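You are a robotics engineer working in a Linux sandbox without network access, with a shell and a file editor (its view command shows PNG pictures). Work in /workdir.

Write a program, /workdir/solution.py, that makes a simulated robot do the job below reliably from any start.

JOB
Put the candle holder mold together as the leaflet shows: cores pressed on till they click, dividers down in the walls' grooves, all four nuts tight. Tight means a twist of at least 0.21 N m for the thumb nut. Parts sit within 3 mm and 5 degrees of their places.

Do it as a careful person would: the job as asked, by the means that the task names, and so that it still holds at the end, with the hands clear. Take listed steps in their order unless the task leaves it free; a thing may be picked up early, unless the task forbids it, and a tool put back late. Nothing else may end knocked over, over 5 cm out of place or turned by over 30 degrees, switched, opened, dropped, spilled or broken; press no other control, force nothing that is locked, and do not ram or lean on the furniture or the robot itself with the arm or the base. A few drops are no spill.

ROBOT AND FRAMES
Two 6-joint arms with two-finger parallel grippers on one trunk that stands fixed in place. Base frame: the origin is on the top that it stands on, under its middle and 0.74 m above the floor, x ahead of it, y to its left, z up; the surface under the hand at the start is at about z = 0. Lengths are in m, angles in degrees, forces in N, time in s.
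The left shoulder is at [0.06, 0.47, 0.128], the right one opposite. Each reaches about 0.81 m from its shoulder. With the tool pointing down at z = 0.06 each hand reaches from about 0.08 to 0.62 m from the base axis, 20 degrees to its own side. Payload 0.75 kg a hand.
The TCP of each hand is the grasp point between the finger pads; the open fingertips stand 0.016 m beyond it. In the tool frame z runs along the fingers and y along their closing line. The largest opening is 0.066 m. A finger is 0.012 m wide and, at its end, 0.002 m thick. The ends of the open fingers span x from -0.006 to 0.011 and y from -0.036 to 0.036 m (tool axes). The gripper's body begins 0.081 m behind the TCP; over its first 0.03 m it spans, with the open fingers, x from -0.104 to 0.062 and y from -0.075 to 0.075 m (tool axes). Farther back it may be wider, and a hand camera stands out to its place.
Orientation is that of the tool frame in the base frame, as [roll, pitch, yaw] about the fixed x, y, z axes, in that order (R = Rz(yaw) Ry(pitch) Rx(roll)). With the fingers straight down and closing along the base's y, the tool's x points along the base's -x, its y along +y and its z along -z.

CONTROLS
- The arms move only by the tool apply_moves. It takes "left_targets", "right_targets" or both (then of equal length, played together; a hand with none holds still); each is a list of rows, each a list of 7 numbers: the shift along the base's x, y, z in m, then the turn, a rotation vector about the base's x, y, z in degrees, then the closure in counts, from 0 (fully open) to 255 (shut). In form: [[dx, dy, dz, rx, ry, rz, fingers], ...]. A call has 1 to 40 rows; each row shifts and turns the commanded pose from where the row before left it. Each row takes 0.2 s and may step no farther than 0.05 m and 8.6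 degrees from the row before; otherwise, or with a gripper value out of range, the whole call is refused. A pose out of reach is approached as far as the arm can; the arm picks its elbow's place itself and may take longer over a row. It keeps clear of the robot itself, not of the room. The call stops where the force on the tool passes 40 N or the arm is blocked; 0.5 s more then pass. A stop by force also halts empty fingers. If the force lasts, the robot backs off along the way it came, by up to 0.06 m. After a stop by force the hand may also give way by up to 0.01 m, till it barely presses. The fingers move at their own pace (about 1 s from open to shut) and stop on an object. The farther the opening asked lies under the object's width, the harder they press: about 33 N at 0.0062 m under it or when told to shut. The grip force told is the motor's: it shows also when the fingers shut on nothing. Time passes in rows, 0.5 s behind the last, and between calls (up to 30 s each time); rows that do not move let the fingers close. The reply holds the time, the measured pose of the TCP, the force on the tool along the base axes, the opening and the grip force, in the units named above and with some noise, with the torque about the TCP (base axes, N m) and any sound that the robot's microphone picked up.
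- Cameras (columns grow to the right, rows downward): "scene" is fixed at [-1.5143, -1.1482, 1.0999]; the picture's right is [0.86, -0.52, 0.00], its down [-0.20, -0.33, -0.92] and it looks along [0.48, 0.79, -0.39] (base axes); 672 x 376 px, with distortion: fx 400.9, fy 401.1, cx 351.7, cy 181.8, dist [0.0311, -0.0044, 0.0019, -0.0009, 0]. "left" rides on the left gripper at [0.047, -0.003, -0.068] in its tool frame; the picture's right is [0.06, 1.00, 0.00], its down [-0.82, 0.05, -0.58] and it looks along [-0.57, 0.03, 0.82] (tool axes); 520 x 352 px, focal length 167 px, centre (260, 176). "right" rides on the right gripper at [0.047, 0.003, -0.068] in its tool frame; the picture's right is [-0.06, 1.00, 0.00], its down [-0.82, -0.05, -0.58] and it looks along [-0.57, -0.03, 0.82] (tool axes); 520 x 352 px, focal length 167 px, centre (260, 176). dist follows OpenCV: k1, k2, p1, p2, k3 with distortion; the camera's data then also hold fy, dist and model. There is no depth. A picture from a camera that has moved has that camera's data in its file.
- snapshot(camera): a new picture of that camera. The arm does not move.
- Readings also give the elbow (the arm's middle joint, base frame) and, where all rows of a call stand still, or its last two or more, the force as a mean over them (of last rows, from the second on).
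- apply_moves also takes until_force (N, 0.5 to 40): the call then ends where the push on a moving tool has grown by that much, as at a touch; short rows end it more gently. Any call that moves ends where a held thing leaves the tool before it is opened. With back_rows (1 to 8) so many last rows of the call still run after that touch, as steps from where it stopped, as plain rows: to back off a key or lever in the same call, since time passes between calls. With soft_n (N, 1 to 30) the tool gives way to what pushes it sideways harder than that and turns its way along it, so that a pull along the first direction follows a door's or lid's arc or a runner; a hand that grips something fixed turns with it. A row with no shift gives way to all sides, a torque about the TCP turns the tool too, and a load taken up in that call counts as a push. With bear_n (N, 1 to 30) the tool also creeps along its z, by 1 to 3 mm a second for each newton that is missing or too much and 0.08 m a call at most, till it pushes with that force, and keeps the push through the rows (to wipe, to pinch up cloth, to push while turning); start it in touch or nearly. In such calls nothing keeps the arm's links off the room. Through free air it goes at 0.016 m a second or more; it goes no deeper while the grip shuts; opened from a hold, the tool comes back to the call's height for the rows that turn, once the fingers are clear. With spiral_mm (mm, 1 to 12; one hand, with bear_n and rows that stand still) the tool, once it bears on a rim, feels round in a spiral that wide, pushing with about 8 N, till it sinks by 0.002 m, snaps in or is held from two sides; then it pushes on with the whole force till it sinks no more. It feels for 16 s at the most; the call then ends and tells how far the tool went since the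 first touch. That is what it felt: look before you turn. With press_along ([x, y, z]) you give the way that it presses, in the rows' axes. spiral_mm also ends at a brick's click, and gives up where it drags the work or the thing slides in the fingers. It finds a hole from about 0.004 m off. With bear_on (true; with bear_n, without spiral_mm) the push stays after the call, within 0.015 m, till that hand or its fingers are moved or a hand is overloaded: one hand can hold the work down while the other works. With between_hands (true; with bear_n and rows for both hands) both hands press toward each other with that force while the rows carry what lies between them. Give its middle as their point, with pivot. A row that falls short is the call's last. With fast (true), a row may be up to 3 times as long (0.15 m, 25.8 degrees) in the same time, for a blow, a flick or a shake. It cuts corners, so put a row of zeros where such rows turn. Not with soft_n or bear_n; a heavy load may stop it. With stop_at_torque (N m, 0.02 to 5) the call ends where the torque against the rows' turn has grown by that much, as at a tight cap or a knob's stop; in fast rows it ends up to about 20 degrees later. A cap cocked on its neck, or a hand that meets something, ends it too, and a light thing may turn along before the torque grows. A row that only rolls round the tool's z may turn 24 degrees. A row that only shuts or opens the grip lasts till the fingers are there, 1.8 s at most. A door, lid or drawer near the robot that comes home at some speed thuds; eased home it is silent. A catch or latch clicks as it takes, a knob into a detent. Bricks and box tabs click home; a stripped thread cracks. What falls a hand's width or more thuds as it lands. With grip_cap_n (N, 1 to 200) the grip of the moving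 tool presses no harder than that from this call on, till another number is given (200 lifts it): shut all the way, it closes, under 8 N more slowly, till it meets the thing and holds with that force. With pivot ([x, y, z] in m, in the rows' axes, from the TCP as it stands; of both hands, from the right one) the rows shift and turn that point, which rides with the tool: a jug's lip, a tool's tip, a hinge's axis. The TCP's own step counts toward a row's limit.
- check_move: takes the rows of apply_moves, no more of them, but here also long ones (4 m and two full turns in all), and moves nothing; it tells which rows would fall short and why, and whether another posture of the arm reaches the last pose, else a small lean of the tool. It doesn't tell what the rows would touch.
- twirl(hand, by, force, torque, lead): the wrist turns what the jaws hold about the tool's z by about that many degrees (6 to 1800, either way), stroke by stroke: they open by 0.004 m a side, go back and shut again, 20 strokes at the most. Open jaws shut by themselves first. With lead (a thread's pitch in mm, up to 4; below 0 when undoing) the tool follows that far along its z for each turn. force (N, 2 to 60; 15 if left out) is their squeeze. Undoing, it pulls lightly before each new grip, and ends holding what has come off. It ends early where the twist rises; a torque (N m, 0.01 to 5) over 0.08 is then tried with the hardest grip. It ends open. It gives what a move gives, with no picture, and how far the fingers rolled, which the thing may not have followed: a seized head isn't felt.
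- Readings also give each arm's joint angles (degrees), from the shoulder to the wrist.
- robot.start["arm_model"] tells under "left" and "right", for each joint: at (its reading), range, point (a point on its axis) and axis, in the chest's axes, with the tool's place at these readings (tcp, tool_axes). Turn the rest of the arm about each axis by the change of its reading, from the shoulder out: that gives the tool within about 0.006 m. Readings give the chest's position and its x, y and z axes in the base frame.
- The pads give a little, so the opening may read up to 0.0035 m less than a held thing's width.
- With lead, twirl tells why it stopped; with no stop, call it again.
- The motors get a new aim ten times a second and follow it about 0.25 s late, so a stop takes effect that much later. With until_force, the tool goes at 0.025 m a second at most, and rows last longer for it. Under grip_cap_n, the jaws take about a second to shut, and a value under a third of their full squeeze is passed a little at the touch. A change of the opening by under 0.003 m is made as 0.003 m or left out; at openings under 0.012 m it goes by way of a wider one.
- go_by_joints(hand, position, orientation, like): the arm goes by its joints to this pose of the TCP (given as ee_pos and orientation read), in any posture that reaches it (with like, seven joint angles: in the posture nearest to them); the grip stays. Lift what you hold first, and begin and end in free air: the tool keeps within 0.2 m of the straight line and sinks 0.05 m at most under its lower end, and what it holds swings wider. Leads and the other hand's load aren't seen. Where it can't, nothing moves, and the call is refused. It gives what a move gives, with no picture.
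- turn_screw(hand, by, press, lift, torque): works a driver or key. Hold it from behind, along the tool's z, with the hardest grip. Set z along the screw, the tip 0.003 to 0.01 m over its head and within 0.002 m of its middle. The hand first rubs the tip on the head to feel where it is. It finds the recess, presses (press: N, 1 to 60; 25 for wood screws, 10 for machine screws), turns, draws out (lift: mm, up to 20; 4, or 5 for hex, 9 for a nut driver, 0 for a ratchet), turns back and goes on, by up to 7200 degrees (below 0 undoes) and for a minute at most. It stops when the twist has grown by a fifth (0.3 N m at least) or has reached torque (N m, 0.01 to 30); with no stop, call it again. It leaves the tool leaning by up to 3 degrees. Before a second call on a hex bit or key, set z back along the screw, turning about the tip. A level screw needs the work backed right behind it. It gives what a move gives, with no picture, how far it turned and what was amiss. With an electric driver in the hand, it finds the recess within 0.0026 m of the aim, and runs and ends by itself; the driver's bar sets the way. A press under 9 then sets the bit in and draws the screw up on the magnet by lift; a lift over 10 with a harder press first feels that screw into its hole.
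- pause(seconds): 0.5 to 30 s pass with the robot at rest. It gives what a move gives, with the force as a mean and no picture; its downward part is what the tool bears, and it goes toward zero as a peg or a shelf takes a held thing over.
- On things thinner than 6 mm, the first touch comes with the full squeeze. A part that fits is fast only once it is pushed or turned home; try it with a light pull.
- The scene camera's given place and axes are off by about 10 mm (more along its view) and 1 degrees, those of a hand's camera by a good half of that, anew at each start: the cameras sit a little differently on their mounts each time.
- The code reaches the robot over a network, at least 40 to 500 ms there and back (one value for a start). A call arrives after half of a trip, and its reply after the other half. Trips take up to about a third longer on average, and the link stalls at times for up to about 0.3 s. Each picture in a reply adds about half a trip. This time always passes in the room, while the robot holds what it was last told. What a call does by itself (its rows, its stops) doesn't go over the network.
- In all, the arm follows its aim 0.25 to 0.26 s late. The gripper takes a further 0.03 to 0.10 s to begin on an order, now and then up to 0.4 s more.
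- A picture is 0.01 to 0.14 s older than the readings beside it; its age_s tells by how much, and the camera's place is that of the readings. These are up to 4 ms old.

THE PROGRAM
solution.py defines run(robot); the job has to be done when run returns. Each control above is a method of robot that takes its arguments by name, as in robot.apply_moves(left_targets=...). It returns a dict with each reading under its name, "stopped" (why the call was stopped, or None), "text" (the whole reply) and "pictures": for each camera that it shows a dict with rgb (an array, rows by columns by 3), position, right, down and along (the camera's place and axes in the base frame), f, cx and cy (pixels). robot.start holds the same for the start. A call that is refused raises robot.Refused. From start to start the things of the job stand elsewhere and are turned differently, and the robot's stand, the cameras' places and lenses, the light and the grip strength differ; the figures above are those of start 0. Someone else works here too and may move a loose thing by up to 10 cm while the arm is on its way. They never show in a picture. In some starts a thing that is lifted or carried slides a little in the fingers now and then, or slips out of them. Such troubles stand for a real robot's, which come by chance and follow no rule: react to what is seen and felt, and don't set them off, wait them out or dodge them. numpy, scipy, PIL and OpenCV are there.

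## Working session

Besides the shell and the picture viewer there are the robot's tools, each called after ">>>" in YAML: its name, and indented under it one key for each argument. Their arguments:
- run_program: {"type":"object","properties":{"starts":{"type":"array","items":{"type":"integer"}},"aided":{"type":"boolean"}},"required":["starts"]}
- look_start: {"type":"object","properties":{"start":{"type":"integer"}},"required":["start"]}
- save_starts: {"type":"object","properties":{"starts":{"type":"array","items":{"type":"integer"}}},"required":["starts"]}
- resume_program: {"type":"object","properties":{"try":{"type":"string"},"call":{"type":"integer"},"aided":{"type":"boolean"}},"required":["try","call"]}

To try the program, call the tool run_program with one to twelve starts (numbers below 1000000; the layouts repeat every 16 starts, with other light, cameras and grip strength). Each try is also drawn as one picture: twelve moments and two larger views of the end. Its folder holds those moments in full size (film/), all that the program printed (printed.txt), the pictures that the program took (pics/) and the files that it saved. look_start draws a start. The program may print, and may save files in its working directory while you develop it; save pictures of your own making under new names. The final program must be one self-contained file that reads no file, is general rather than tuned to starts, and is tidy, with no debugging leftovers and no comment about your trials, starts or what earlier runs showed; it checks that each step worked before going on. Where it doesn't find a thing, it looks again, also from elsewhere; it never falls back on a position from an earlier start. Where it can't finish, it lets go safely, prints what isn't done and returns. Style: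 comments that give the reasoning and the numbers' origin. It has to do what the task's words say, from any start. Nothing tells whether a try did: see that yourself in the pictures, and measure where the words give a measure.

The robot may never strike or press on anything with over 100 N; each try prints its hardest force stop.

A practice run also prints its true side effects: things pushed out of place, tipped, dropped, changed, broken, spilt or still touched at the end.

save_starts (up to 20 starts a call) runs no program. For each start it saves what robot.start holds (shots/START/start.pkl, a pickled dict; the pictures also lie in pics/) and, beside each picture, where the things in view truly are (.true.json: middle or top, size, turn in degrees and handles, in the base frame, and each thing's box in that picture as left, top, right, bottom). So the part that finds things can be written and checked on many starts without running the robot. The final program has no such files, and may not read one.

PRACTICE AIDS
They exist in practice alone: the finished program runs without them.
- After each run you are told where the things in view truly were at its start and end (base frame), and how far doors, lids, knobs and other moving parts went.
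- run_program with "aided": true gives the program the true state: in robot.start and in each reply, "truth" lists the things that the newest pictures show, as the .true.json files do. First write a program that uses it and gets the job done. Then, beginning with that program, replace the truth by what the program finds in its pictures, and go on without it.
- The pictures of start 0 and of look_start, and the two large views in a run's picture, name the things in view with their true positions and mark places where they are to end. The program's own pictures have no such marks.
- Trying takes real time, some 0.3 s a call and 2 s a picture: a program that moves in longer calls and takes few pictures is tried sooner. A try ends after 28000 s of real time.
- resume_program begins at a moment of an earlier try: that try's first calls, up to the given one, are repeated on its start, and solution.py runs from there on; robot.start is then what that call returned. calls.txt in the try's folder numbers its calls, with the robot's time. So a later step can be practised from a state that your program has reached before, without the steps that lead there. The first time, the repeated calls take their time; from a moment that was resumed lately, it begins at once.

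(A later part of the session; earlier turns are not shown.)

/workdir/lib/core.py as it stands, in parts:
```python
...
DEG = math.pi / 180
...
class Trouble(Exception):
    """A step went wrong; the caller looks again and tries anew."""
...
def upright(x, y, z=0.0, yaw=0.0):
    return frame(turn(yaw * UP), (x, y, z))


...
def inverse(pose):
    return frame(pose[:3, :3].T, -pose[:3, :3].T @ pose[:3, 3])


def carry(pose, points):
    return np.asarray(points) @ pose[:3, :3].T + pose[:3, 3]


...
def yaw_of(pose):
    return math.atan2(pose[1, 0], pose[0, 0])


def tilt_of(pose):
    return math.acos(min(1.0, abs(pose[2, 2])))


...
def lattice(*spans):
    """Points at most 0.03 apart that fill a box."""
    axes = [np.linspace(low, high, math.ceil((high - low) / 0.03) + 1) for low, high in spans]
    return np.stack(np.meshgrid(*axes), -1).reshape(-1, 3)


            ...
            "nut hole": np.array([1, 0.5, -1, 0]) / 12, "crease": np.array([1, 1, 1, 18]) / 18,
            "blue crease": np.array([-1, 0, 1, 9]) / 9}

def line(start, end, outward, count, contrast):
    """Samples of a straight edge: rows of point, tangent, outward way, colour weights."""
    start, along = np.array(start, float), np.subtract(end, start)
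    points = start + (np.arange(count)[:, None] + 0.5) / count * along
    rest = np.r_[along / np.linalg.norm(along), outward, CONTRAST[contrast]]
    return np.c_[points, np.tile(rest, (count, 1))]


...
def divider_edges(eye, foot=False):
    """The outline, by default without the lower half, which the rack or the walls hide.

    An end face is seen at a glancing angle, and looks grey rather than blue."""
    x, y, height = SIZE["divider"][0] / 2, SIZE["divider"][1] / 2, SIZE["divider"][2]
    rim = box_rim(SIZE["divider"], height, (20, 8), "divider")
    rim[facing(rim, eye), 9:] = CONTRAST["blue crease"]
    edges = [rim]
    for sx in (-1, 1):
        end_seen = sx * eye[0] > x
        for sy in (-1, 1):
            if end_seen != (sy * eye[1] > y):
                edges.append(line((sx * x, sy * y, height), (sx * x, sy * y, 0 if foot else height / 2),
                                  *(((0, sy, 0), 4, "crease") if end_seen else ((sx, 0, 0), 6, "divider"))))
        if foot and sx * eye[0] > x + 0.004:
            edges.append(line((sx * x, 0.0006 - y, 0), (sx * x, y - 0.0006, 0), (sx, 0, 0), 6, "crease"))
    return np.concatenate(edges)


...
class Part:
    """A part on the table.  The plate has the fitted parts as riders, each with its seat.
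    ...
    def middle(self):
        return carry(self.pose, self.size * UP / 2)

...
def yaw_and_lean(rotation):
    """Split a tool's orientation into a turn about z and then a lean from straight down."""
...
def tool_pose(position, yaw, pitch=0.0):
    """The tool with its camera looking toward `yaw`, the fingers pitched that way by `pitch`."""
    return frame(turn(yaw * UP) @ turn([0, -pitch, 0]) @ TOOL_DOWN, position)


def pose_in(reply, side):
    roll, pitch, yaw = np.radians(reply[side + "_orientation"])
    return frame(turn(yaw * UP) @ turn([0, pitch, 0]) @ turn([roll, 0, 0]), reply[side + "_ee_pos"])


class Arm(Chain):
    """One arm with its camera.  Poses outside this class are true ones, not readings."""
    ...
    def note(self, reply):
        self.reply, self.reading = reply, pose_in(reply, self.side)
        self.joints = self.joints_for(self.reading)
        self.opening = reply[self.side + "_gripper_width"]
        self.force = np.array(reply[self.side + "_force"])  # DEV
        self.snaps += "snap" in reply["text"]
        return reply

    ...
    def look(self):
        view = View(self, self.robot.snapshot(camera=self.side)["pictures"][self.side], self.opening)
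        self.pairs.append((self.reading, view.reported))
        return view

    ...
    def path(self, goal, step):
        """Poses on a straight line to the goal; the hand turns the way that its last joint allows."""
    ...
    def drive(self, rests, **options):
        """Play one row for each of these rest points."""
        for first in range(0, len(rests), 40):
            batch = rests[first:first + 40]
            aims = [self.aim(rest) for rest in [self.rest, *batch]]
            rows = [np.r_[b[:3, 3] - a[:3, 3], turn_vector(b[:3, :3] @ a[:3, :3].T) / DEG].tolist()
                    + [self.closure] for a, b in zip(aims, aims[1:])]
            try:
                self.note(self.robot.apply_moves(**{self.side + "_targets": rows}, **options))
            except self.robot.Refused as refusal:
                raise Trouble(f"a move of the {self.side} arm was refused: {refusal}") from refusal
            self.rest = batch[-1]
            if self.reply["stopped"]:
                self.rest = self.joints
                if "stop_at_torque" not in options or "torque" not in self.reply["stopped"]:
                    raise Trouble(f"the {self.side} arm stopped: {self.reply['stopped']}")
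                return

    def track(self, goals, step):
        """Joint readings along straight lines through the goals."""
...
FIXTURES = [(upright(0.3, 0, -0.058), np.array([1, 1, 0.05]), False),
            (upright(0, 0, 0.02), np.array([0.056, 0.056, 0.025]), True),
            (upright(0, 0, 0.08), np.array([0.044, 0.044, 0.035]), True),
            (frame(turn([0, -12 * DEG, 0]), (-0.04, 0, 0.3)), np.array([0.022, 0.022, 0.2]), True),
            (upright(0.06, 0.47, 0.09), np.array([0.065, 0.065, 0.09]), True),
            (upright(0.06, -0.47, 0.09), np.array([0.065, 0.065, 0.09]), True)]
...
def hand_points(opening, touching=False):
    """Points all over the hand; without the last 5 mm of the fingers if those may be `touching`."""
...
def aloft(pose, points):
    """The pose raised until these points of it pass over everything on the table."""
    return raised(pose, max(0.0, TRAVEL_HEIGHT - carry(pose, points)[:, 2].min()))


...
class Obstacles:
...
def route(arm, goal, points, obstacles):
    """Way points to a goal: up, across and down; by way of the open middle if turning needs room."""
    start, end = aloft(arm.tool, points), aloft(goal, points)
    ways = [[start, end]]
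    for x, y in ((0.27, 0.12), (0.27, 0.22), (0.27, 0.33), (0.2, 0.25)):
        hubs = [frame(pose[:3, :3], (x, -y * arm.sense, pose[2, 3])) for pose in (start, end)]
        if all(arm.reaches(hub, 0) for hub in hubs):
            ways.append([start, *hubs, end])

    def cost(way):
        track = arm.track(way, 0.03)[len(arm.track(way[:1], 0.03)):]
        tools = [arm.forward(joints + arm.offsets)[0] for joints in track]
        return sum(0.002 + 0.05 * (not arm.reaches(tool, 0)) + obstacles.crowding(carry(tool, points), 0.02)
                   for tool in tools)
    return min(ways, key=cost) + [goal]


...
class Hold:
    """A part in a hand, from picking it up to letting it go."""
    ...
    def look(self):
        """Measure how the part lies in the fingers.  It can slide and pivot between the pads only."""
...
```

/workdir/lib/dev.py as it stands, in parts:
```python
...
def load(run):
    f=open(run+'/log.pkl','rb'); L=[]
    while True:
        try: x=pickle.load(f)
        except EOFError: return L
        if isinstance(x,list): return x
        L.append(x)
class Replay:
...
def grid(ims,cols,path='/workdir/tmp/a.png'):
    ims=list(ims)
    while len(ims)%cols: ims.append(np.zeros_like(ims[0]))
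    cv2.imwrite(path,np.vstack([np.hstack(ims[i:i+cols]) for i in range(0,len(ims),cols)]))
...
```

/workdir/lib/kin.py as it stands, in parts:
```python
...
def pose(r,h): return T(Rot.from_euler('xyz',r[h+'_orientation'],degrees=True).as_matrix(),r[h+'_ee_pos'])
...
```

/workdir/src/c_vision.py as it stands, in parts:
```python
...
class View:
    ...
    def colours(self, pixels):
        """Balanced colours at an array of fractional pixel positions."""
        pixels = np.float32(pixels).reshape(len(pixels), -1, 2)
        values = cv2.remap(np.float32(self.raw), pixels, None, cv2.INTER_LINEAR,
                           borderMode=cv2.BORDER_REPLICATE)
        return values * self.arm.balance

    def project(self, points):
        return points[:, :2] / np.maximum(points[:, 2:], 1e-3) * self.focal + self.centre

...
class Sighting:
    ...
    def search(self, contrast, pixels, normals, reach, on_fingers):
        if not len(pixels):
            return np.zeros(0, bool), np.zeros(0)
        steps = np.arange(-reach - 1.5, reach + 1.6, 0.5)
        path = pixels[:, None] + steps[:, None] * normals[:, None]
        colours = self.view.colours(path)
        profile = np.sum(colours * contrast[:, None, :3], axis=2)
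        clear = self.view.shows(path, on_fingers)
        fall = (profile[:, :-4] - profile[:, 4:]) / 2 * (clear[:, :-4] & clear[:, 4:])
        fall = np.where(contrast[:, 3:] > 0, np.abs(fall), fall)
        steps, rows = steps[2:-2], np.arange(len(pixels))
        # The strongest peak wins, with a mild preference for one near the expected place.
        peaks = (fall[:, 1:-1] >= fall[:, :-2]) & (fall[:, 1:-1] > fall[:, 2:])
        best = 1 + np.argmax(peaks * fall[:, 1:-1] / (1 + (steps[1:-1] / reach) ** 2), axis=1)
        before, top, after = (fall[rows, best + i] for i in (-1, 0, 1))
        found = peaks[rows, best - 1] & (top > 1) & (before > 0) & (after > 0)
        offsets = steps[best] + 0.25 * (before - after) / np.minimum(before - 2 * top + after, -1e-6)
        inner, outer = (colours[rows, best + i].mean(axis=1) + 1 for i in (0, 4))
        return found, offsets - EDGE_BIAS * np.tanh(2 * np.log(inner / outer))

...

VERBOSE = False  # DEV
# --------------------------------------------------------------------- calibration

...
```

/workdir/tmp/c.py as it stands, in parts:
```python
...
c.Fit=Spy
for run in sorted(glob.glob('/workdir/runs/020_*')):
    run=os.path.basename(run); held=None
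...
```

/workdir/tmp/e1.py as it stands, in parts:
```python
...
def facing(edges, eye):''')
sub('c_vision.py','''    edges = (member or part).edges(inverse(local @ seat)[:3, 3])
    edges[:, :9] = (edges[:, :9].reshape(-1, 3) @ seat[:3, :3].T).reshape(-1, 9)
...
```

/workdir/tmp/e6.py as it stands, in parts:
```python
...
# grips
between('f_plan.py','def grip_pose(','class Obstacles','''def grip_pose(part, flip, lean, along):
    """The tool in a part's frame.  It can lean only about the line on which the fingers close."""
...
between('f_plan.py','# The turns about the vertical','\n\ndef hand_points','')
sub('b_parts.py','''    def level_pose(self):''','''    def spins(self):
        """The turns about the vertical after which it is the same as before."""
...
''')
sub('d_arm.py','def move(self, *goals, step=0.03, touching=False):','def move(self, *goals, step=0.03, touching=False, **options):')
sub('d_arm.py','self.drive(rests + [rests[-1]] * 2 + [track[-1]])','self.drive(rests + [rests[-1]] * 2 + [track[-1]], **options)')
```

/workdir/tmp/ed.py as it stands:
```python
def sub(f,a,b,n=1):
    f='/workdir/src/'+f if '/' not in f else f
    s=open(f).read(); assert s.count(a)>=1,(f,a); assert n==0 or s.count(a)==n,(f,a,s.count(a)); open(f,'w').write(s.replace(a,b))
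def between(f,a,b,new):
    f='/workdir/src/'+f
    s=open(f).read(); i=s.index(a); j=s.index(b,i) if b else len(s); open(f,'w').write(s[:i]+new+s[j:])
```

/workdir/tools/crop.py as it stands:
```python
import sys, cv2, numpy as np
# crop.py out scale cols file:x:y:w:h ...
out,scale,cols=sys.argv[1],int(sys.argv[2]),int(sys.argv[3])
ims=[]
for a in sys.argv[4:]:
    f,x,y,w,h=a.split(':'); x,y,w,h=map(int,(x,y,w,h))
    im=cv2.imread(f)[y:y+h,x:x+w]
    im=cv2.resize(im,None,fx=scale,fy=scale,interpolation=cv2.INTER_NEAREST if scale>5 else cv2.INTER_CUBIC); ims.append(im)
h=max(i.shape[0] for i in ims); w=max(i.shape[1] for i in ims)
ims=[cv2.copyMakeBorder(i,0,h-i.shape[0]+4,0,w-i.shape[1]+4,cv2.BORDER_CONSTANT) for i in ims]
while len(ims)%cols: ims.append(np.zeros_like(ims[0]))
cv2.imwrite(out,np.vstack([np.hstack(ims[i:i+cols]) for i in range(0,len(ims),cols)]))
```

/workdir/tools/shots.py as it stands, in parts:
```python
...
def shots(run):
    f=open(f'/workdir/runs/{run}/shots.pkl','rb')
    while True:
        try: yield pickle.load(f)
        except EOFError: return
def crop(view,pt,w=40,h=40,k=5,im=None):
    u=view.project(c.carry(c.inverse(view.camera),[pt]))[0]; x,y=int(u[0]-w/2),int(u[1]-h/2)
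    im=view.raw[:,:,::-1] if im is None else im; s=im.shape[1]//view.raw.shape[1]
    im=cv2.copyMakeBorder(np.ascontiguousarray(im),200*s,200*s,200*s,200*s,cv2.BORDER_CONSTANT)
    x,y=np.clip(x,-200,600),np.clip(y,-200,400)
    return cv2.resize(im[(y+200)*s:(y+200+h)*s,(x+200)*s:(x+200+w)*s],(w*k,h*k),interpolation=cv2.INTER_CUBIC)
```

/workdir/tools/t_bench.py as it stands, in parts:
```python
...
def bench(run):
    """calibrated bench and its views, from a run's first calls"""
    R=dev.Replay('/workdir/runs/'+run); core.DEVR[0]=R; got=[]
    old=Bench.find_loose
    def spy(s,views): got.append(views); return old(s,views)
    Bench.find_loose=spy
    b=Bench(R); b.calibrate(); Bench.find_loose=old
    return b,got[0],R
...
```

View /workdir/tmp/a.png

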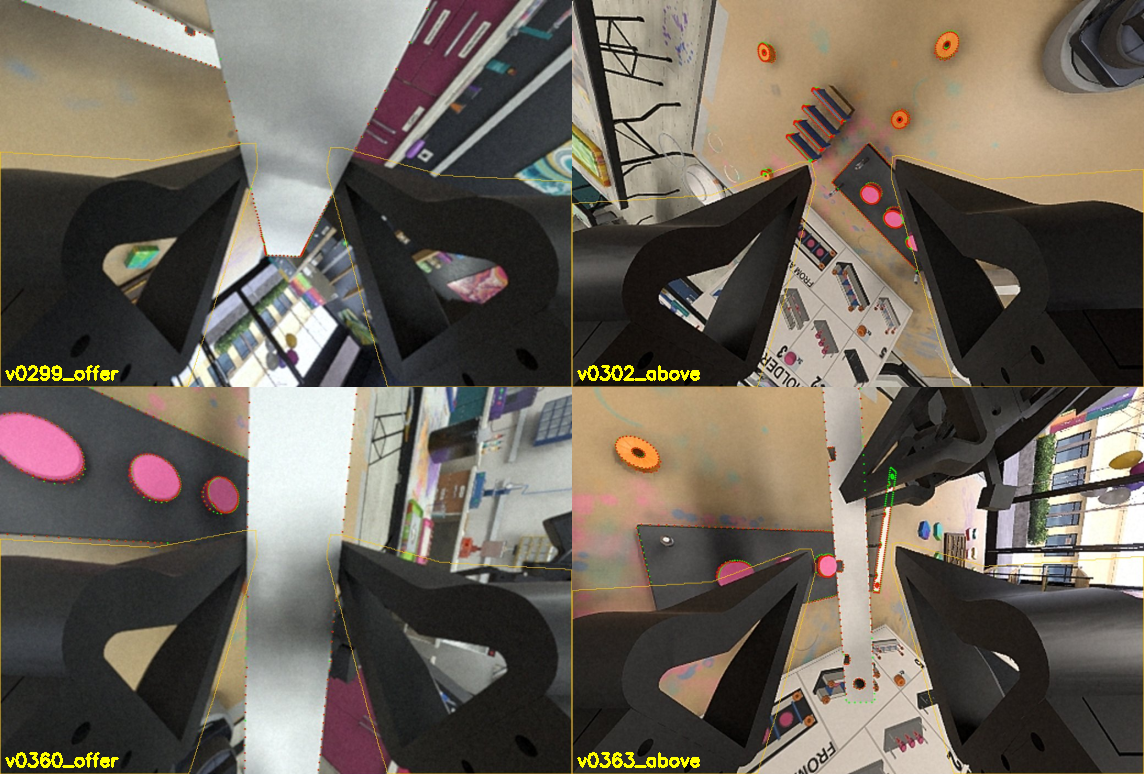

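```bash
cd /workdir && python3 - <<'EOF'
import sys; sys.path.insert(0,'/workdir/tmp')
from ed import *
sub('f_plan.py','''    """Way points to a goal: up, across and down; by way of the open middle if turning needs room."""
    start, end = aloft(arm.tool, points), aloft(goal, points)
    ways = [[start, end]]
''','''    """Way points to a goal: up, across and down.

    A hand that has to turn may do so erect, or in the open middle, if wrist or room call for it."""
    start, end = aloft(arm.tool, points), aloft(goal, points)
    erect = [aloft(tool_pose(pose[:3, 3], yaw_and_lean(pose[:3, :3])[0]), points) for pose in (start, end)]
    ways = [[start, end], [start, *erect, end]]
''')
sub('d_arm.py','''            if self.reply["stopped"]:
''','''            if "out of reach" in self.reply["text"]:
                self.rest = self.joints
                raise Trouble(f"the {self.side} arm fell short of its aim")
            if self.reply["stopped"]:
''')
EOF
sh tools/build.sh; cat > tmp/x.py <<'EOF'
import sys; sys.path.insert(0,'/workdir/lib')
import core as c, dev, numpy as np
from core import *
L=dev.load('/workdir/runs/028_start79'); R=dev.Replay('/workdir/runs/028_start79'); a=Arm(R,'left'); a.note(L[294][2])
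goal=pose_in(L[359][2],'left'); pts=np.r_[hand_points(.066),lattice((-.14,.14),(-.02,.02),(0,.02))]
for start,g in ((L[294][2],goal),(L[359][2],pose_in(L[294][2],'left'))):
    a.note(start); w=route(a,g,pts,Obstacles(FIXTURES)); t=np.array(a.track(w,.016))/DEG; print(len(w),len(t),t.min(0).round(),t.max(0).round())
EOF
python3 tmp/x.py; R=runs/028_start79; awk -F'[][]' '($2>=621 && $2<=695)' $R/log.txt | grep -E "plan|landed|seen|inhand|est-truth|sunk" | cut -c1-130 | sed -n '1,44p'
```

```text
3 53 [  8.  -1. 100. -28.  23. -86.] [ 69.  16. 116.  -1.  64.   4.]
3 53 [  8.  -1. 100. -28.  23. -86.] [ 69.  16. 116.  -1.  64.   4.]
[621]        est-truth (rel plate) [-0.81 -0.84  0.58] tilt 0 plate [0.34, 0.03, 0.038] -90.0
[621] plan divider right relay 6.0 from [ 340.88 -204.86] to [155.  -0.] lean 0 room 0.009
[629]     inhand divider [-0.03  0.62 -0.72] [ 0.1  -0.52 -0.08] 25/37 sd [0.87 0.22 0.84] 
[635] plan divider left direct 2.6 from [157.29   0.72] to [34.5  0. ] lean 0 room 0.009
[644]     inhand divider [-1.37  0.44  0.78] [-0.09  2.17  0.07] 36/42 sd [0.51 0.21 0.53] 
[644]        est-truth (rel plate) [-1.37 -1.1   1.69] tilt 1 plate [0.34, 0.03, 0.038] -90.0
[646]     inhand divider [-0.88 -0.13  1.16] [0.02 0.97 0.19] 39/46 sd [0.12 0.21 0.23] 
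[646]        est-truth (rel plate) [-1.37 -0.6   3.16] tilt 2 plate [0.34, 0.03, 0.038] -90.0
[647]   landed divider 0 aim [0. 0.] at [ 1.18 -1.95] -0.0
[648]     inhand divider [-2.72 -0.05  3.19] [0.07 2.35 0.42] 39/46 sd [0.11 0.16 0.2 ] 
[648]        est-truth (rel plate) [-3.98 -0.26  5.75] tilt 5 plate [0.34, 0.03, 0.038] -90.0
[648]   seen [-1.58 -2.03] 3.8
[651]     inhand divider [ 1.25  0.01 -1.16] [-0.01 -1.31 -0.21] 32/45 sd [0.81 0.21 0.78] 
[651]        est-truth (rel plate) [-3.24 -1.52  5.17] tilt 7 plate [0.34, 0.03, 0.038] -90.0
[652]   landed divider 1 aim [0.63 0.81] at [-0.1  -2.12] -0.5
[653]     inhand divider [-1.33 -0.04  2.62] [-0.06  0.52  0.36] 36/47 sd [0.11 0.19 0.21] 
[653]        est-truth (rel plate) [-4.35 -1.47  6.41] tilt 9 plate [0.34, 0.03, 0.038] -90.0
[653]   seen [-1.41 -2.22] 1.5
[656]     inhand divider [ 1.66  0.05 -1.44] [ 0.02 -1.82 -0.18] 33/47 sd [0.77 0.2  0.73] 
[656]        est-truth (rel plate) [-3.09 -0.9   5.92] tilt 9 plate [0.34, 0.03, 0.038] -90.0
[657]   landed divider 2 aim [1.03 1.45] at [-0.13  0.38] -0.2
[658]     inhand divider [-1.1  -0.05  1.74] [0.07 0.74 0.01] 37/48 sd [0.11 0.17 0.22] 
[658]        est-truth (rel plate) [-4.05 -1.01  6.48] tilt 10 plate [0.34, 0.03, 0.038] -90.0
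[658]   seen [-1.23  0.18] 1.8
[661]     inhand divider [-0.73  0.15  0.88] [ 0.13  0.85 -0.34] 34/49 sd [0.12 0.18 0.23] 
[661]        est-truth (rel plate) [-4.63 -1.59  7.52] tilt 10 plate [0.34, 0.03, 0.038] -90.0
[662]   landed divider 3 aim [1.31 1.41] at [ 2.36 -0.01] 1.9
[663]     inhand divider [-0.49 -0.03  0.66] [-0.06  0.37  0.46] 30/49 sd [0.41 0.2  0.41] 
[663]        est-truth (rel plate) [-4.75 -0.25  8.26] tilt 12 plate [0.34, 0.03, 0.038] -90.0
[663]   seen [ 2.34 -0.11] 2.6
[666]     inhand divider [-1.31 -0.04  0.78] [-0.01  1.51 -0.25] 35/49 sd [0.11 0.2  0.2 ] 
[666]        est-truth (rel plate) [-6.78 -0.85  8.89] tilt 12 plate [0.34, 0.03, 0.038] -90.0
[667]   landed divider 4 aim [0.63 1.18] at [ 1.64 -0.76] 2.0
[668]     inhand divider [-0.64  0.03  1.48] [0.01 0.39 0.36] 32/49 sd [0.18 0.17 0.22] 
[668]        est-truth (rel plate) [-7.   -0.96 10.47] tilt 14 plate [0.34, 0.03, 0.038] -90.0
[668]   seen [ 1.01 -0.75] 3.5
[671]     inhand divider [-1.62 -0.1   0.85] [-0.01  1.89 -0.4 ] 33/49 sd [0.11 0.2  0.2 ] 
[671]        est-truth (rel plate) [-8.44 -1.3  11.63] tilt 14 plate [0.34, 0.03, 0.038] -90.0
[672]   landed divider 5 aim [1.19 2.  ] at [2.47 0.81] 5.2
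[673]     inhand divider [ 0.47  0.07 -0.29] [-0.03 -0.57  0.29] 30/48 sd [0.43 0.19 0.4 ] 
[673]        est-truth (rel plate) [-8.45 -1.27 10.5 ] tilt 18 plate [0.34, 0.03, 0.038] -90.0
[673]   seen [3.04 0.9 ] 5.4
[676]     inhand divider [-1.51 -0.05  1.18] [ 0.05  1.6  -0.32] 32/49 sd [0.11 0.2  0.19] 
[676]        est-truth (rel plate) [-9.26 -1.06 11.58] tilt 16 plate [0.34, 0.03, 0.038] -90.0
```

```bash
cd /workdir && python3 - <<'EOF'
import sys; sys.path.insert(0,'/workdir/tmp')
from ed import *
between('f_plan.py','''    """Way points to a goal: up, across and down.

''','''    for x, y in ((0.27, 0.12)''','''    """Way points to a goal: up, across and down; by way of the open middle if turning needs room."""
    def erect(pose):   # tilted by more than any grip leans, the wrist could not turn all the way round
        return pose if tilt_of(pose) < 38 * DEG else tool_pose(pose[:3, 3], yaw_and_lean(pose[:3, :3])[0])
    start, end = aloft(erect(arm.tool), points), aloft(erect(goal), points)
    ways = [[start, end]]
''')
EOF
sh tools/build.sh; python3 tmp/x.py; R=runs/028_start79; python3 tools/crop.py tmp/a.png 2.2 3 $R/v0644_aim.jpg:400:0:240:440 $R/v0648_aim.jpg:400:0:240:440 $R/v0668_aim.jpg:400:0:240:440; cat tools/shots.py
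```

```text
3 55 [   8.    1.   49.  -21.   23. -105.] [ 69.  31. 116.  11. 100.   4.]
3 55 [   8.    1.   49.  -21.   23. -105.] [ 69.  31. 116.  11. 100.   4.]
import sys,pickle; sys.path.insert(0,'/workdir/lib')
import core as c, dev, numpy as np, cv2
def shots(run):
    f=open(f'/workdir/runs/{run}/shots.pkl','rb')
    while True:
        try: yield pickle.load(f)
        except EOFError: return
def crop(view,pt,w=40,h=40,k=5,im=None):
    u=view.project(c.carry(c.inverse(view.camera),[pt]))[0]; x,y=int(u[0]-w/2),int(u[1]-h/2)
    im=view.raw[:,:,::-1] if im is None else im; s=im.shape[1]//view.raw.shape[1]
    im=cv2.copyMakeBorder(np.ascontiguousarray(im),200*s,200*s,200*s,200*s,cv2.BORDER_CONSTANT)
    x,y=np.clip(x,-200,600),np.clip(y,-200,400)
    return cv2.resize(im[(y+200)*s:(y+200+h)*s,(x+200)*s:(x+200+w)*s],(w*k,h*k),interpolation=cv2.INTER_CUBIC)Traceback (most recent call last):
  File "/workdir/tools/crop.py", line 3, in <module>
    out,scale,cols=sys.argv[1],int(sys.argv[2]),int(sys.argv[3])
                               ~~~^^^^^^^^^^^^^
ValueError: invalid literal for int() with base 10: '2.2'
```

View /workdir/tmp/a.png

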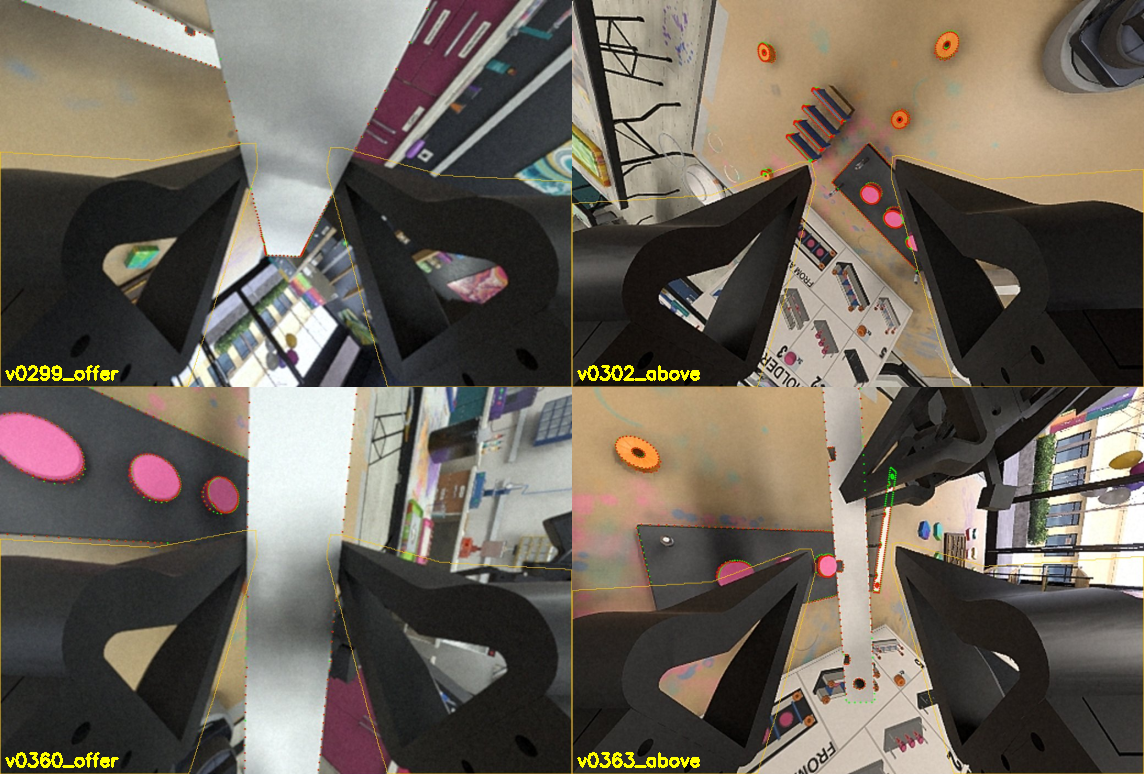

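```bash
cd /workdir && R=runs/028_start79; python3 tools/crop.py tmp/a.png 2 3 $R/v0644_aim.jpg:400:0:240:440 $R/v0648_aim.jpg:400:0:240:440 $R/v0668_aim.jpg:400:0:240:440
```

```text
(no output)
```

View /workdir/tmp/a.png

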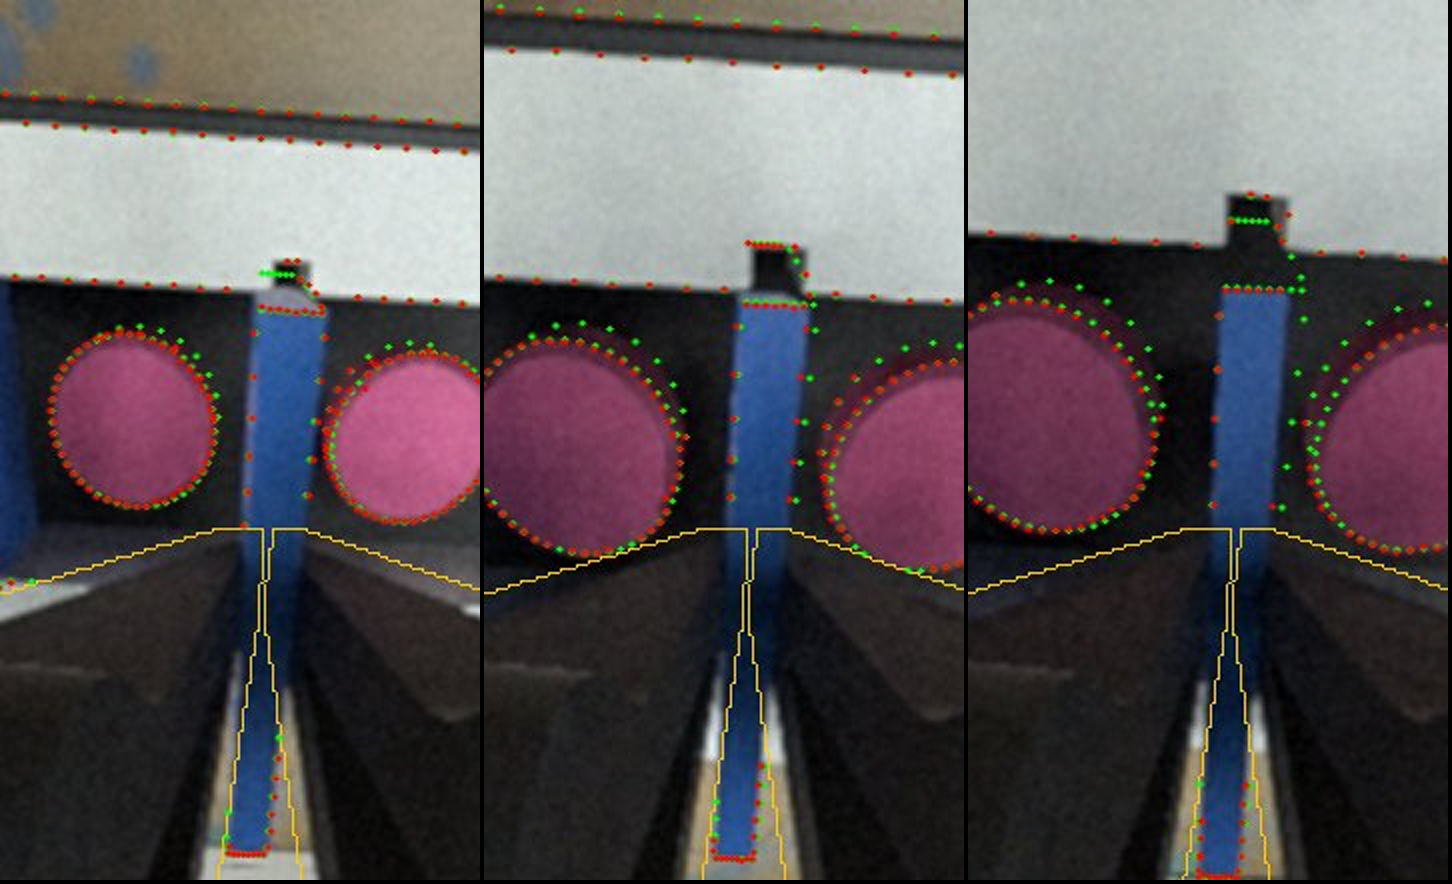

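```bash
cd /workdir && cat > tools/t_drift.py <<'EOF'
import sys,glob,re,numpy as np
rows=[]
for f in sorted(sum([glob.glob(f'/workdir/runs/{p}/log.txt') for p in sys.argv[1:]],[])):
    cur=None; L=open(f).read().split('\n')
    for i,l in enumerate(L):
        m=re.search(r'\[(\d+)\] plan (\w+) (\w+) (\w+)',l)
        if m:
            cur=dict(run=f.split('/')[-2],n=int(m.group(1)),side=m.group(3),e=[],k=0,tilt=[],lean=re.search(r'lean (-?\d+)',l)) if m.group(2)=='divider' and m.group(4)=='direct' else None
            if cur: rows.append(cur)
        if 'SLIP' in l or 'TROUBLE' in l: cur=None
        if cur and 'landed' in l: cur['k']+=1
        if cur and 'est-truth' in l and 'inhand' in ' '.join(L[i-3:i]) and 'check' not in L[i-1]:
            v=np.array(re.search(r'\) \[(.*?)\]',l).group(1).split(),float)
            if np.abs(v).max()<30: cur['e'].append(v); cur['tilt'].append(int(re.search(r'tilt (\d+)',l).group(1)))
rows=[r for r in rows if r['k'] and r['e']]
print(len(rows),'attempts',np.bincount([r['k'] for r in rows]))
z=np.array([np.abs(np.array(r['e'])[:,2]).max() for r in rows]); print('max |z err| pct',np.percentile(z,[25,50,75,90,95,100]).round(1))
for r,zz in zip(rows,z):
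    if zz>3.5 or r['k']>3: print(r['run'],r['n'],r['side'],'lean',r['lean'].group(1),'attempts',r['k'],'z',np.array(r['e'])[:,2].round().astype(int).tolist(),'tilt',[min(t,180-t) for t in r['tilt']][:14])
EOF
python3 tools/t_drift.py '020_*' '021_*' '027_*' '028_*' | cut -c1-230
```

```text
104 attempts [ 0 73 17  5  1  0  2  0  2  0  3  0  1]
max |z err| pct [ 1.4  2.1  2.7  3.5  4.6 16.1]
020_start0 193 right lean -10 attempts 12 z [3, 3, 3, 4, 4, 4, 2, 4, 4, 3, 5, 6, 6, 4, 4, 4, 4, 3, 3, 3, 3, 2, 2, 3, 2, 2, 2, 2, 1, 1] tilt [0, 2, 3, 4, 4, 5, 6, 2, 4, 4, 4, 12, 11, 8]
020_start43 182 right lean -10 attempts 3 z [1, 1, 2, 3, 3, 5, 4, 3, 3, 3, 3, 2, 2] tilt [1, 1, 1, 3, 3, 4, 6, 4, 4, 4, 3, 2, 2]
020_start53 181 right lean 0 attempts 2 z [5, 4, 4, 0, 1, 2, 1] tilt [1, 5, 8, 4, 0, 2, 1]
020_start53 230 right lean -10 attempts 1 z [3, 4, 2, 3, 2, 2] tilt [1, 2, 3, 3, 4, 3]
021_start62 355 right lean 10 attempts 6 z [0, -1, -1, 0, 1, 0, -1, 0, 1, -1, 0, 1, 1, 1, 1] tilt [1, 0, 0, 0, 1, 1, 1, 1, 2, 1, 1, 0, 1, 1]
021_start65 382 right lean 0 attempts 2 z [1, 1, 2, 1, 3, 4, 2] tilt [1, 0, 1, 2, 1, 2, 0]
027_start68 142 right lean 10 attempts 10 z [0, 0, 1, 0, 1, 0, 1, -1, 1, 0, 0, -1, 1, -2, 0, 0, 0, -1, 1, -1, 1] tilt [0, 0, 1, 1, 0, 1, 0, 1, 0, 0, 1, 1, 1, 1]
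027_start68 457 left lean 0 attempts 1 z [-2, -2, -3, -4, -1] tilt [1, 0, 1, 0, 4]
027_start68 478 left lean -10 attempts 4 z [-1, -1, -3, 1, 3, 5, 3, 5, 3, 4, 3, 3] tilt [1, 3, 4, 17, 0, 1, 3, 5, 4, 2, 2, 0]
027_start71 570 left lean 0 attempts 8 z [0, 0, 0, 1, 1, 0, 2, 2, 3, 5, 5, 6, 8, 4, 6, 5, 5, 5, 4] tilt [1, 1, 1, 0, 1, 0, 1, 2, 2, 3, 10, 6, 10, 12]
027_start73 258 right lean -10 attempts 1 z [1, 2, 4, 3, 2] tilt [1, 2, 4, 6, 3]
027_start75 252 right lean -18 attempts 10 z [1, 1, 2, 1, 1, 2, 1, 2, 2, 2, 2, 2, 1, 2, 2, 2, 2, 1, 2, 2, 1, 2, 2, 2, 1, 2, 1, 1, 2, 2, 3, 2, 2, 2, 2, 2, 1, 2, 2, 2, 2, 1, 1, 1] tilt [1, 2, 2, 2, 2, 4, 3, 3, 4, 3, 4, 2, 3, 3]
028_start78 470 right lean 10 attempts 6 z [1, 0, 1, 0, 3, -1, 2, 1, 1, 0, 2, -1, 1, 2, 2] tilt [1, 2, 1, 1, 0, 2, 1, 1, 1, 0, 1, 1, 2, 1]
028_start79 635 left lean 0 attempts 10 z [2, 3, 6, 5, 6, 6, 6, 8, 8, 9, 10, 12, 10, 12, 14, 13, 12, 13, 14, 16, 15] tilt [1, 2, 5, 7, 9, 9, 10, 10, 12, 12, 14, 14, 18, 16]
028_start81 311 left lean 0 attempts 8 z [-1, -1, -2, -2, -2, -1, -1, 0, -1, -2, -2, -2, -2, -2, -1, -1, -2, -1, 0] tilt [1, 1, 0, 0, 1, 0, 2, 0, 1, 0, 1, 1, 1, 0]
```

```bash
cd /workdir && cat > tmp/x.py <<'EOF'
import sys,glob; sys.path.insert(0,'/workdir/tools')
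from shots import *
import pickle
D=[]
for r in sorted(glob.glob('runs/020_*')+glob.glob('runs/027_*')+glob.glob('runs/028_*')):
    r=r.split('/')[1]; prev=None
    try:
        for n,tag,v,parts,part,truth in shots(r):
            if tag=='above': k=0; above=(v,parts)
            if tag=='aim' and part.kind=='divider':
                T=[t for t in truth if dev.KIND.get(t['name'])=='divider']; P=[t for t in truth if dev.KIND.get(t['name'])=='plate']
                t=min(T,key=lambda t:np.linalg.norm(t['centre']-part.middle())) if T and P else None
                D.append((r,n,k,v,parts,part,t,P[0] if P else None)); k+=1
    except FileNotFoundError: pass
print(len(D)); pickle.dump(D,open('tmp/div.pkl','wb'))
rng=np.random.default_rng(0); ims=[]
S=[d for d in D if d[2] in (0,1,2)]
for i in rng.permutation(len(S))[:48]:
    r,n,k,v,parts,part,t,P=S[i]; eye=c.carry(c.inverse(part.pose),v.camera[:3,3]); s=np.sign(eye[0])
    im=crop(v,c.carry(part.pose,(s*.0355,0,.03)),26,40,5)
    u0=v.project(c.carry(c.inverse(v.camera)@part.pose,[(s*.0355,0,.03)]))[0]; u=v.project(c.carry(c.inverse(v.camera)@part.pose,[(s*.0355,0,0)]))[0]
    y=int((u[1]-int(u0[1]-20)+.5)*5); cv2.line(im,(0,y),(14,y),(0,0,255),1); cv2.line(im,(116,y),(129,y),(0,0,255),1)
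    cv2.putText(im,f'{r[2]}.{r[9:]}:{n} k{k}',(2,196),0,.4,(0,255,255),1); ims.append(im)
dev.grid(ims,12)
EOF
python3 tmp/x.py
```

```text
671
```

View /workdir/tmp/a.png

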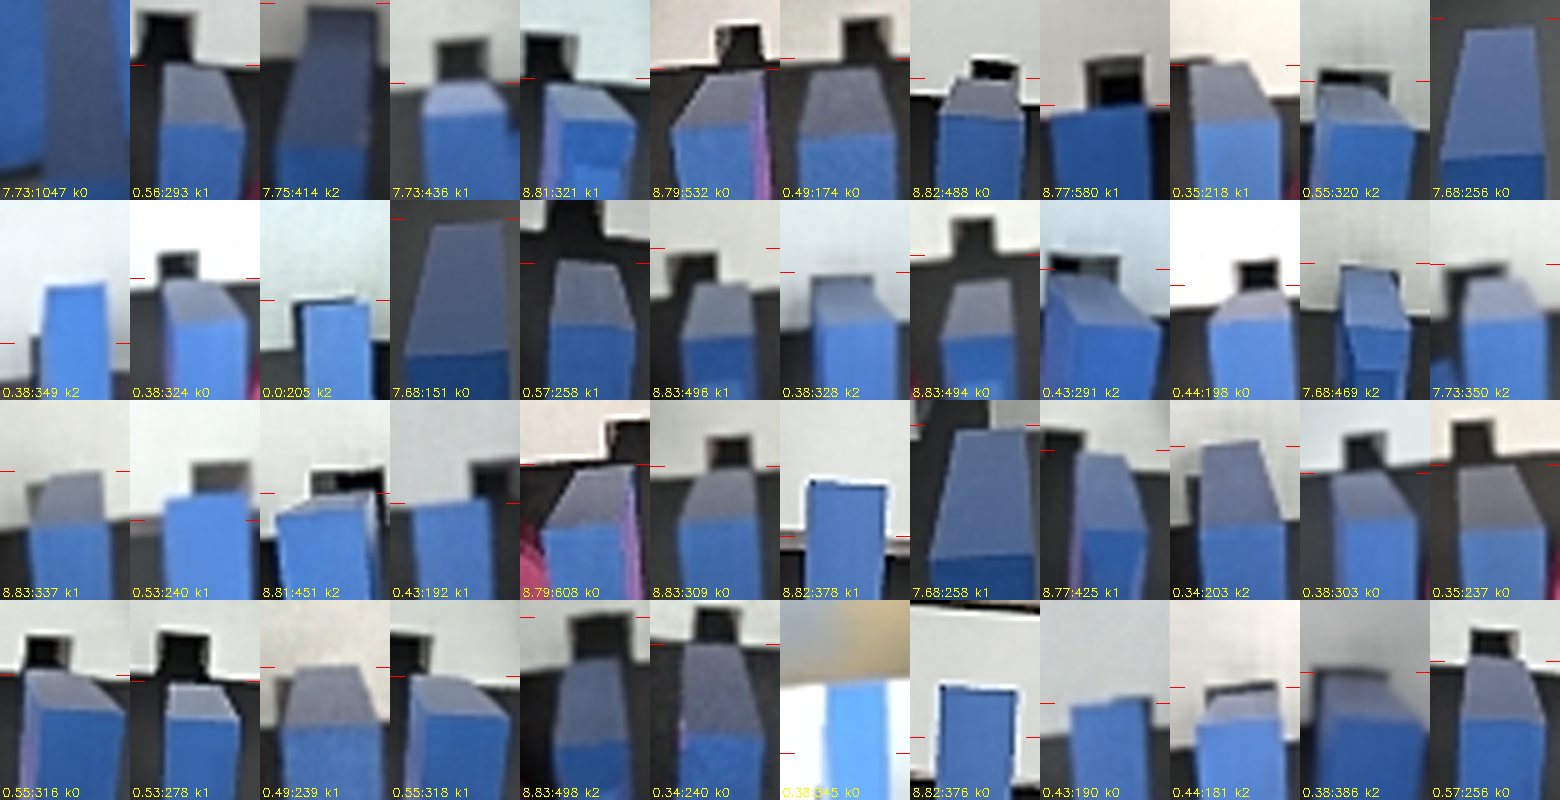

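```bash
cd /workdir && cat > tools/t_foot.py <<'EOF'
import sys,pickle,types,copy; sys.path.insert(0,'/workdir/lib')
import core as c, numpy as np
c.log=lambda *a:None; c.log_fit=lambda *a:None
D=pickle.load(open('/workdir/tmp/div.pkl','rb'))
def run(verbose=False):
    E=[]; h=None
    for r,n,k,v,parts,part,t,P in D:
        if not hasattr(v,'burnt'): v.burnt=v.raw.min(axis=2)>248
        if t is None: 
            if k==0: h=None
            continue
        plate=parts[0]; true=c.carry(plate.pose,(0,0,.0375))+np.array(t['centre'])-P['centre']
        if k==0:
            h=None
            if np.linalg.norm(true-part.middle())>.008 or min(t['tilt'],180-t['tilt'])>2: continue
            p=c.Part('divider',c.upright(0,0,0,c.yaw_of(part.pose))); p.pose[:3,3]=true-[0,0,.02]
            arm=types.SimpleNamespace(); h=c.Hold(types.SimpleNamespace(),arm,p,c.inverse(part.pose)@v.tool); h.held=c.inverse(v.tool)@p.pose; E.append((r,n,[]))
        if h is None or true[2]<.07: continue
        h.arm.look=lambda:v; h.arm.tool=v.tool; h.bench.parts=[q for q in parts if q is not part]; h.look()
        e=(h.part.middle()-true)@h.part.pose[:3,:3]*1e3
        if np.abs(e).max()<30: E[-1][2].append(e)
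    E=[e for e in E if e[2]]; z=np.array([np.abs(np.array(e[2])[:,2]).max() for e in E]); A=np.concatenate([e[2] for e in E])
    print(len(E),'max|z| pct',np.percentile(z,[25,50,75,90,95,100]).round(1),'>3mm:',(z>3).sum(),'rms x,z',np.sqrt((A**2).mean(0))[[0,2]].round(2),'mean z',A[:,2].mean().round(2))
    if verbose:
        for e,zz in zip(E,z):
            if zz>3: print('  ',e[0],e[1],np.array(e[2])[:14,2].round().astype(int).tolist())
if __name__=='__main__': run(True)
EOF
time python3 tools/t_foot.py
python3 - <<'EOF'
import sys; sys.path.insert(0,'/workdir/tmp')
from ed import *
sub('b_parts.py','''(sx, 0, 0), 6, "crease"))
    return np.concatenate(edges)''','''(sx, 0, 0), 6, "foot"))
    return np.concatenate(edges)''')
sub('b_parts.py','''            "blue crease": np.array([-1, 0, 1, 9]) / 9}''','''            "blue crease": np.array([-1, 0, 1, 9]) / 9, "foot": np.array([1, 1, 1, 36]) / 18}''')
sub('c_vision.py','''        best = 1 + np.argmax(''','''        red, _, blue = np.moveaxis(colours[:, 1:-5], -1, 0)
        peaks &= (contrast[:, 3:] < 2) | (blue > red + GATE[0]) & (blue < GATE[1] * red)
        best = 1 + np.argmax(''')
sub('c_vision.py','VERBOSE = False  # DEV','VERBOSE = False  # DEV\nGATE = [10, 3]  # DEV')
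EOF
sh tools/build.sh; cat > tmp/x.py <<'EOF'
import sys; sys.path.insert(0,'/workdir/tools')
from t_foot import *
for g in eval(sys.argv[1]):
    c.GATE[:]=g; print(g,end=' '); run(len(sys.argv)>2)
EOF
python3 tmp/x.py '[(6,3),(10,3),(14,3)]' & python3 tmp/x.py '[(10,2.2),(10,9),(20,3)]' > tmp/o1; wait; cat tmp/o1
```

```text
(6, 3) (10, 2.2) Traceback (most recent call last):
  File "/workdir/tools/t_foot.py", line 27, in <module>
    if __name__=='__main__': run(True)
                             ~~~^^^^^^
  File "/workdir/tools/t_foot.py", line 19, in run
    h.arm.look=lambda:v; h.arm.tool=v.tool; h.bench.parts=[q for q in parts if q is not part]; h.look()
                                                                                               ~~~~~~^^
  File "/workdir/lib/core.py", line 1582, in look
    fit, share = fit_from(0, 0), 0.6
                 ~~~~~~~~^^^^^^
  File "/workdir/lib/core.py", line 1581, in fit_from
    return Fit(part, [view], guess, lever @ covariance @ lever.T, (8, 4, 3, 2), self.bench.parts)
  File "/workdir/lib/core.py", line 527, in __init__
    sightings = [sight(view, part, pose, reach, around, member)
                 ~~~~~^^^^^^^^^^^^^^^^^^^^^^^^^^^^^^^^^^^^^^^^^
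  File "/workdir/lib/core.py", line 516, in sight
    return Sighting(view, edges, local, reach, solids_of(around, member or part))
                                               ~~~~~~~~~^^^^^^^^^^^^^^^^^^^^^^^^
  File "/workdir/lib/core.py", line 363, in solids_of
    return [solid for part in parts if part not in but for solid in part.solids()]
                                                                    ~~~~~~~~~~~^^
  File "/workdir/lib/core.py", line 354, in solids
    solids = [(self.pose @ upright(0, 0, self.size[2] / 2), self.size / 2, self.round)]
                                                                           ^^^^^^^^^^
AttributeError: 'Part' object has no attribute 'round'

real	0m1.686s
user	0m0.693s
sys	0m0.536s
Traceback (most recent call last):
  File "/workdir/tmp/x.py", line 4, in <module>
    c.GATE[:]=g; print(g,end=' '); run(len(sys.argv)>2)
                                   ~~~^^^^^^^^^^^^^^^^^
  File "/workdir/tools/t_foot.py", line 19, in run
    h.arm.look=lambda:v; h.arm.tool=v.tool; h.bench.parts=[q for q in parts if q is not part]; h.look()
                                                                                               ~~~~~~^^
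  File "/workdir/lib/core.py", line 1585, in look
    fit, share = fit_from(0, 0), 0.6
                 ~~~~~~~~^^^^^^
  File "/workdir/lib/core.py", line 1584, in fit_from
    return Fit(part, [view], guess, lever @ covariance @ lever.T, (8, 4, 3, 2), self.bench.parts)
  File "/workdir/lib/core.py", line 529, in __init__
    sightings = [sight(view, part, pose, reach, around, member)
                 ~~~~~^^^^^^^^^^^^^^^^^^^^^^^^^^^^^^^^^^^^^^^^^
  File "/workdir/lib/core.py", line 518, in sight
    return Sighting(view, edges, local, reach, solids_of(around, member or part))
                                               ~~~~~~~~~^^^^^^^^^^^^^^^^^^^^^^^^
  File "/workdir/lib/core.py", line 363, in solids_of
    return [solid for part in parts if part not in but for solid in part.solids()]
                                                                    ~~~~~~~~~~~^^
  File "/workdir/lib/core.py", line 354, in solids
    solids = [(self.pose @ upright(0, 0, self.size[2] / 2), self.size / 2, self.round)]
                                                                           ^^^^^^^^^^
AttributeError: 'Part' object has no attribute 'round'
Traceback (most recent call last):
  File "/workdir/tmp/x.py", line 4, in <module>
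    c.GATE[:]=g; print(g,end=' '); run(len(sys.argv)>2)
                                   ~~~^^^^^^^^^^^^^^^^^
  File "/workdir/tools/t_foot.py", line 19, in run
    h.arm.look=lambda:v; h.arm.tool=v.tool; h.bench.parts=[q for q in parts if q is not part]; h.look()
                                                                                               ~~~~~~^^
  File "/workdir/lib/core.py", line 1585, in look
    fit, share = fit_from(0, 0), 0.6
                 ~~~~~~~~^^^^^^
  File "/workdir/lib/core.py", line 1584, in fit_from
    return Fit(part, [view], guess, lever @ covariance @ lever.T, (8, 4, 3, 2), self.bench.parts)
  File "/workdir/lib/core.py", line 529, in __init__
    sightings = [sight(view, part, pose, reach, around, member)
                 ~~~~~^^^^^^^^^^^^^^^^^^^^^^^^^^^^^^^^^^^^^^^^^
  File "/workdir/lib/core.py", line 518, in sight
    return Sighting(view, edges, local, reach, solids_of(around, member or part))
                                               ~~~~~~~~~^^^^^^^^^^^^^^^^^^^^^^^^
  File "/workdir/lib/core.py", line 363, in solids_of
    return [solid for part in parts if part not in but for solid in part.solids()]
                                                                    ~~~~~~~~~~~^^
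  File "/workdir/lib/core.py", line 354, in solids
    solids = [(self.pose @ upright(0, 0, self.size[2] / 2), self.size / 2, self.round)]
                                                                           ^^^^^^^^^^
AttributeError: 'Part' object has no attribute 'round'
```

```bash
cd /workdir && sed -i "s|^def run(verbose=False):|for d in D:\n    for q in d[4]: q.round=q.kind in c.ROUND and not getattr(q,'lying',False)\ndef run(verbose=False):|" tools/t_foot.py
python3 tmp/x.py '[(-999,999),(6,3),(10,3),(14,3)]' 2>&1 | tail -5 & python3 tmp/x.py '[(10,2.2),(10,9),(20,3)]' 2>&1 | tail -4 > tmp/o1; wait; cat tmp/o1
```

```text
(-999, 999) 94 max|z| pct [0.7 1.2 2.2 3.1 4.  8. ] >3mm: 11 rms x,z [1.3 1.8] mean z 0.69
(6, 3) 94 max|z| pct [0.6 1.  1.6 2.5 3.  4.4] >3mm: 6 rms x,z [1.  1.4] mean z 0.4
(10, 3) 94 max|z| pct [0.6 0.9 1.5 2.5 3.  4.4] >3mm: 6 rms x,z [1.  1.4] mean z 0.38
(14, 3) 94 max|z| pct [0.6 0.9 1.5 2.8 3.  4.4] >3mm: 6 rms x,z [0.9 1.4] mean z 0.36
(10, 2.2) 94 max|z| pct [0.6 0.9 1.5 2.5 3.  4.4] >3mm: 6 rms x,z [1.  1.4] mean z 0.38
(10, 9) 94 max|z| pct [0.6 0.9 1.5 2.5 3.  4.4] >3mm: 6 rms x,z [1.  1.4] mean z 0.38
(20, 3) 94 max|z| pct [0.6 1.1 1.7 2.8 3.1 4.4] >3mm: 7 rms x,z [0.9 1.4] mean z 0.41
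```

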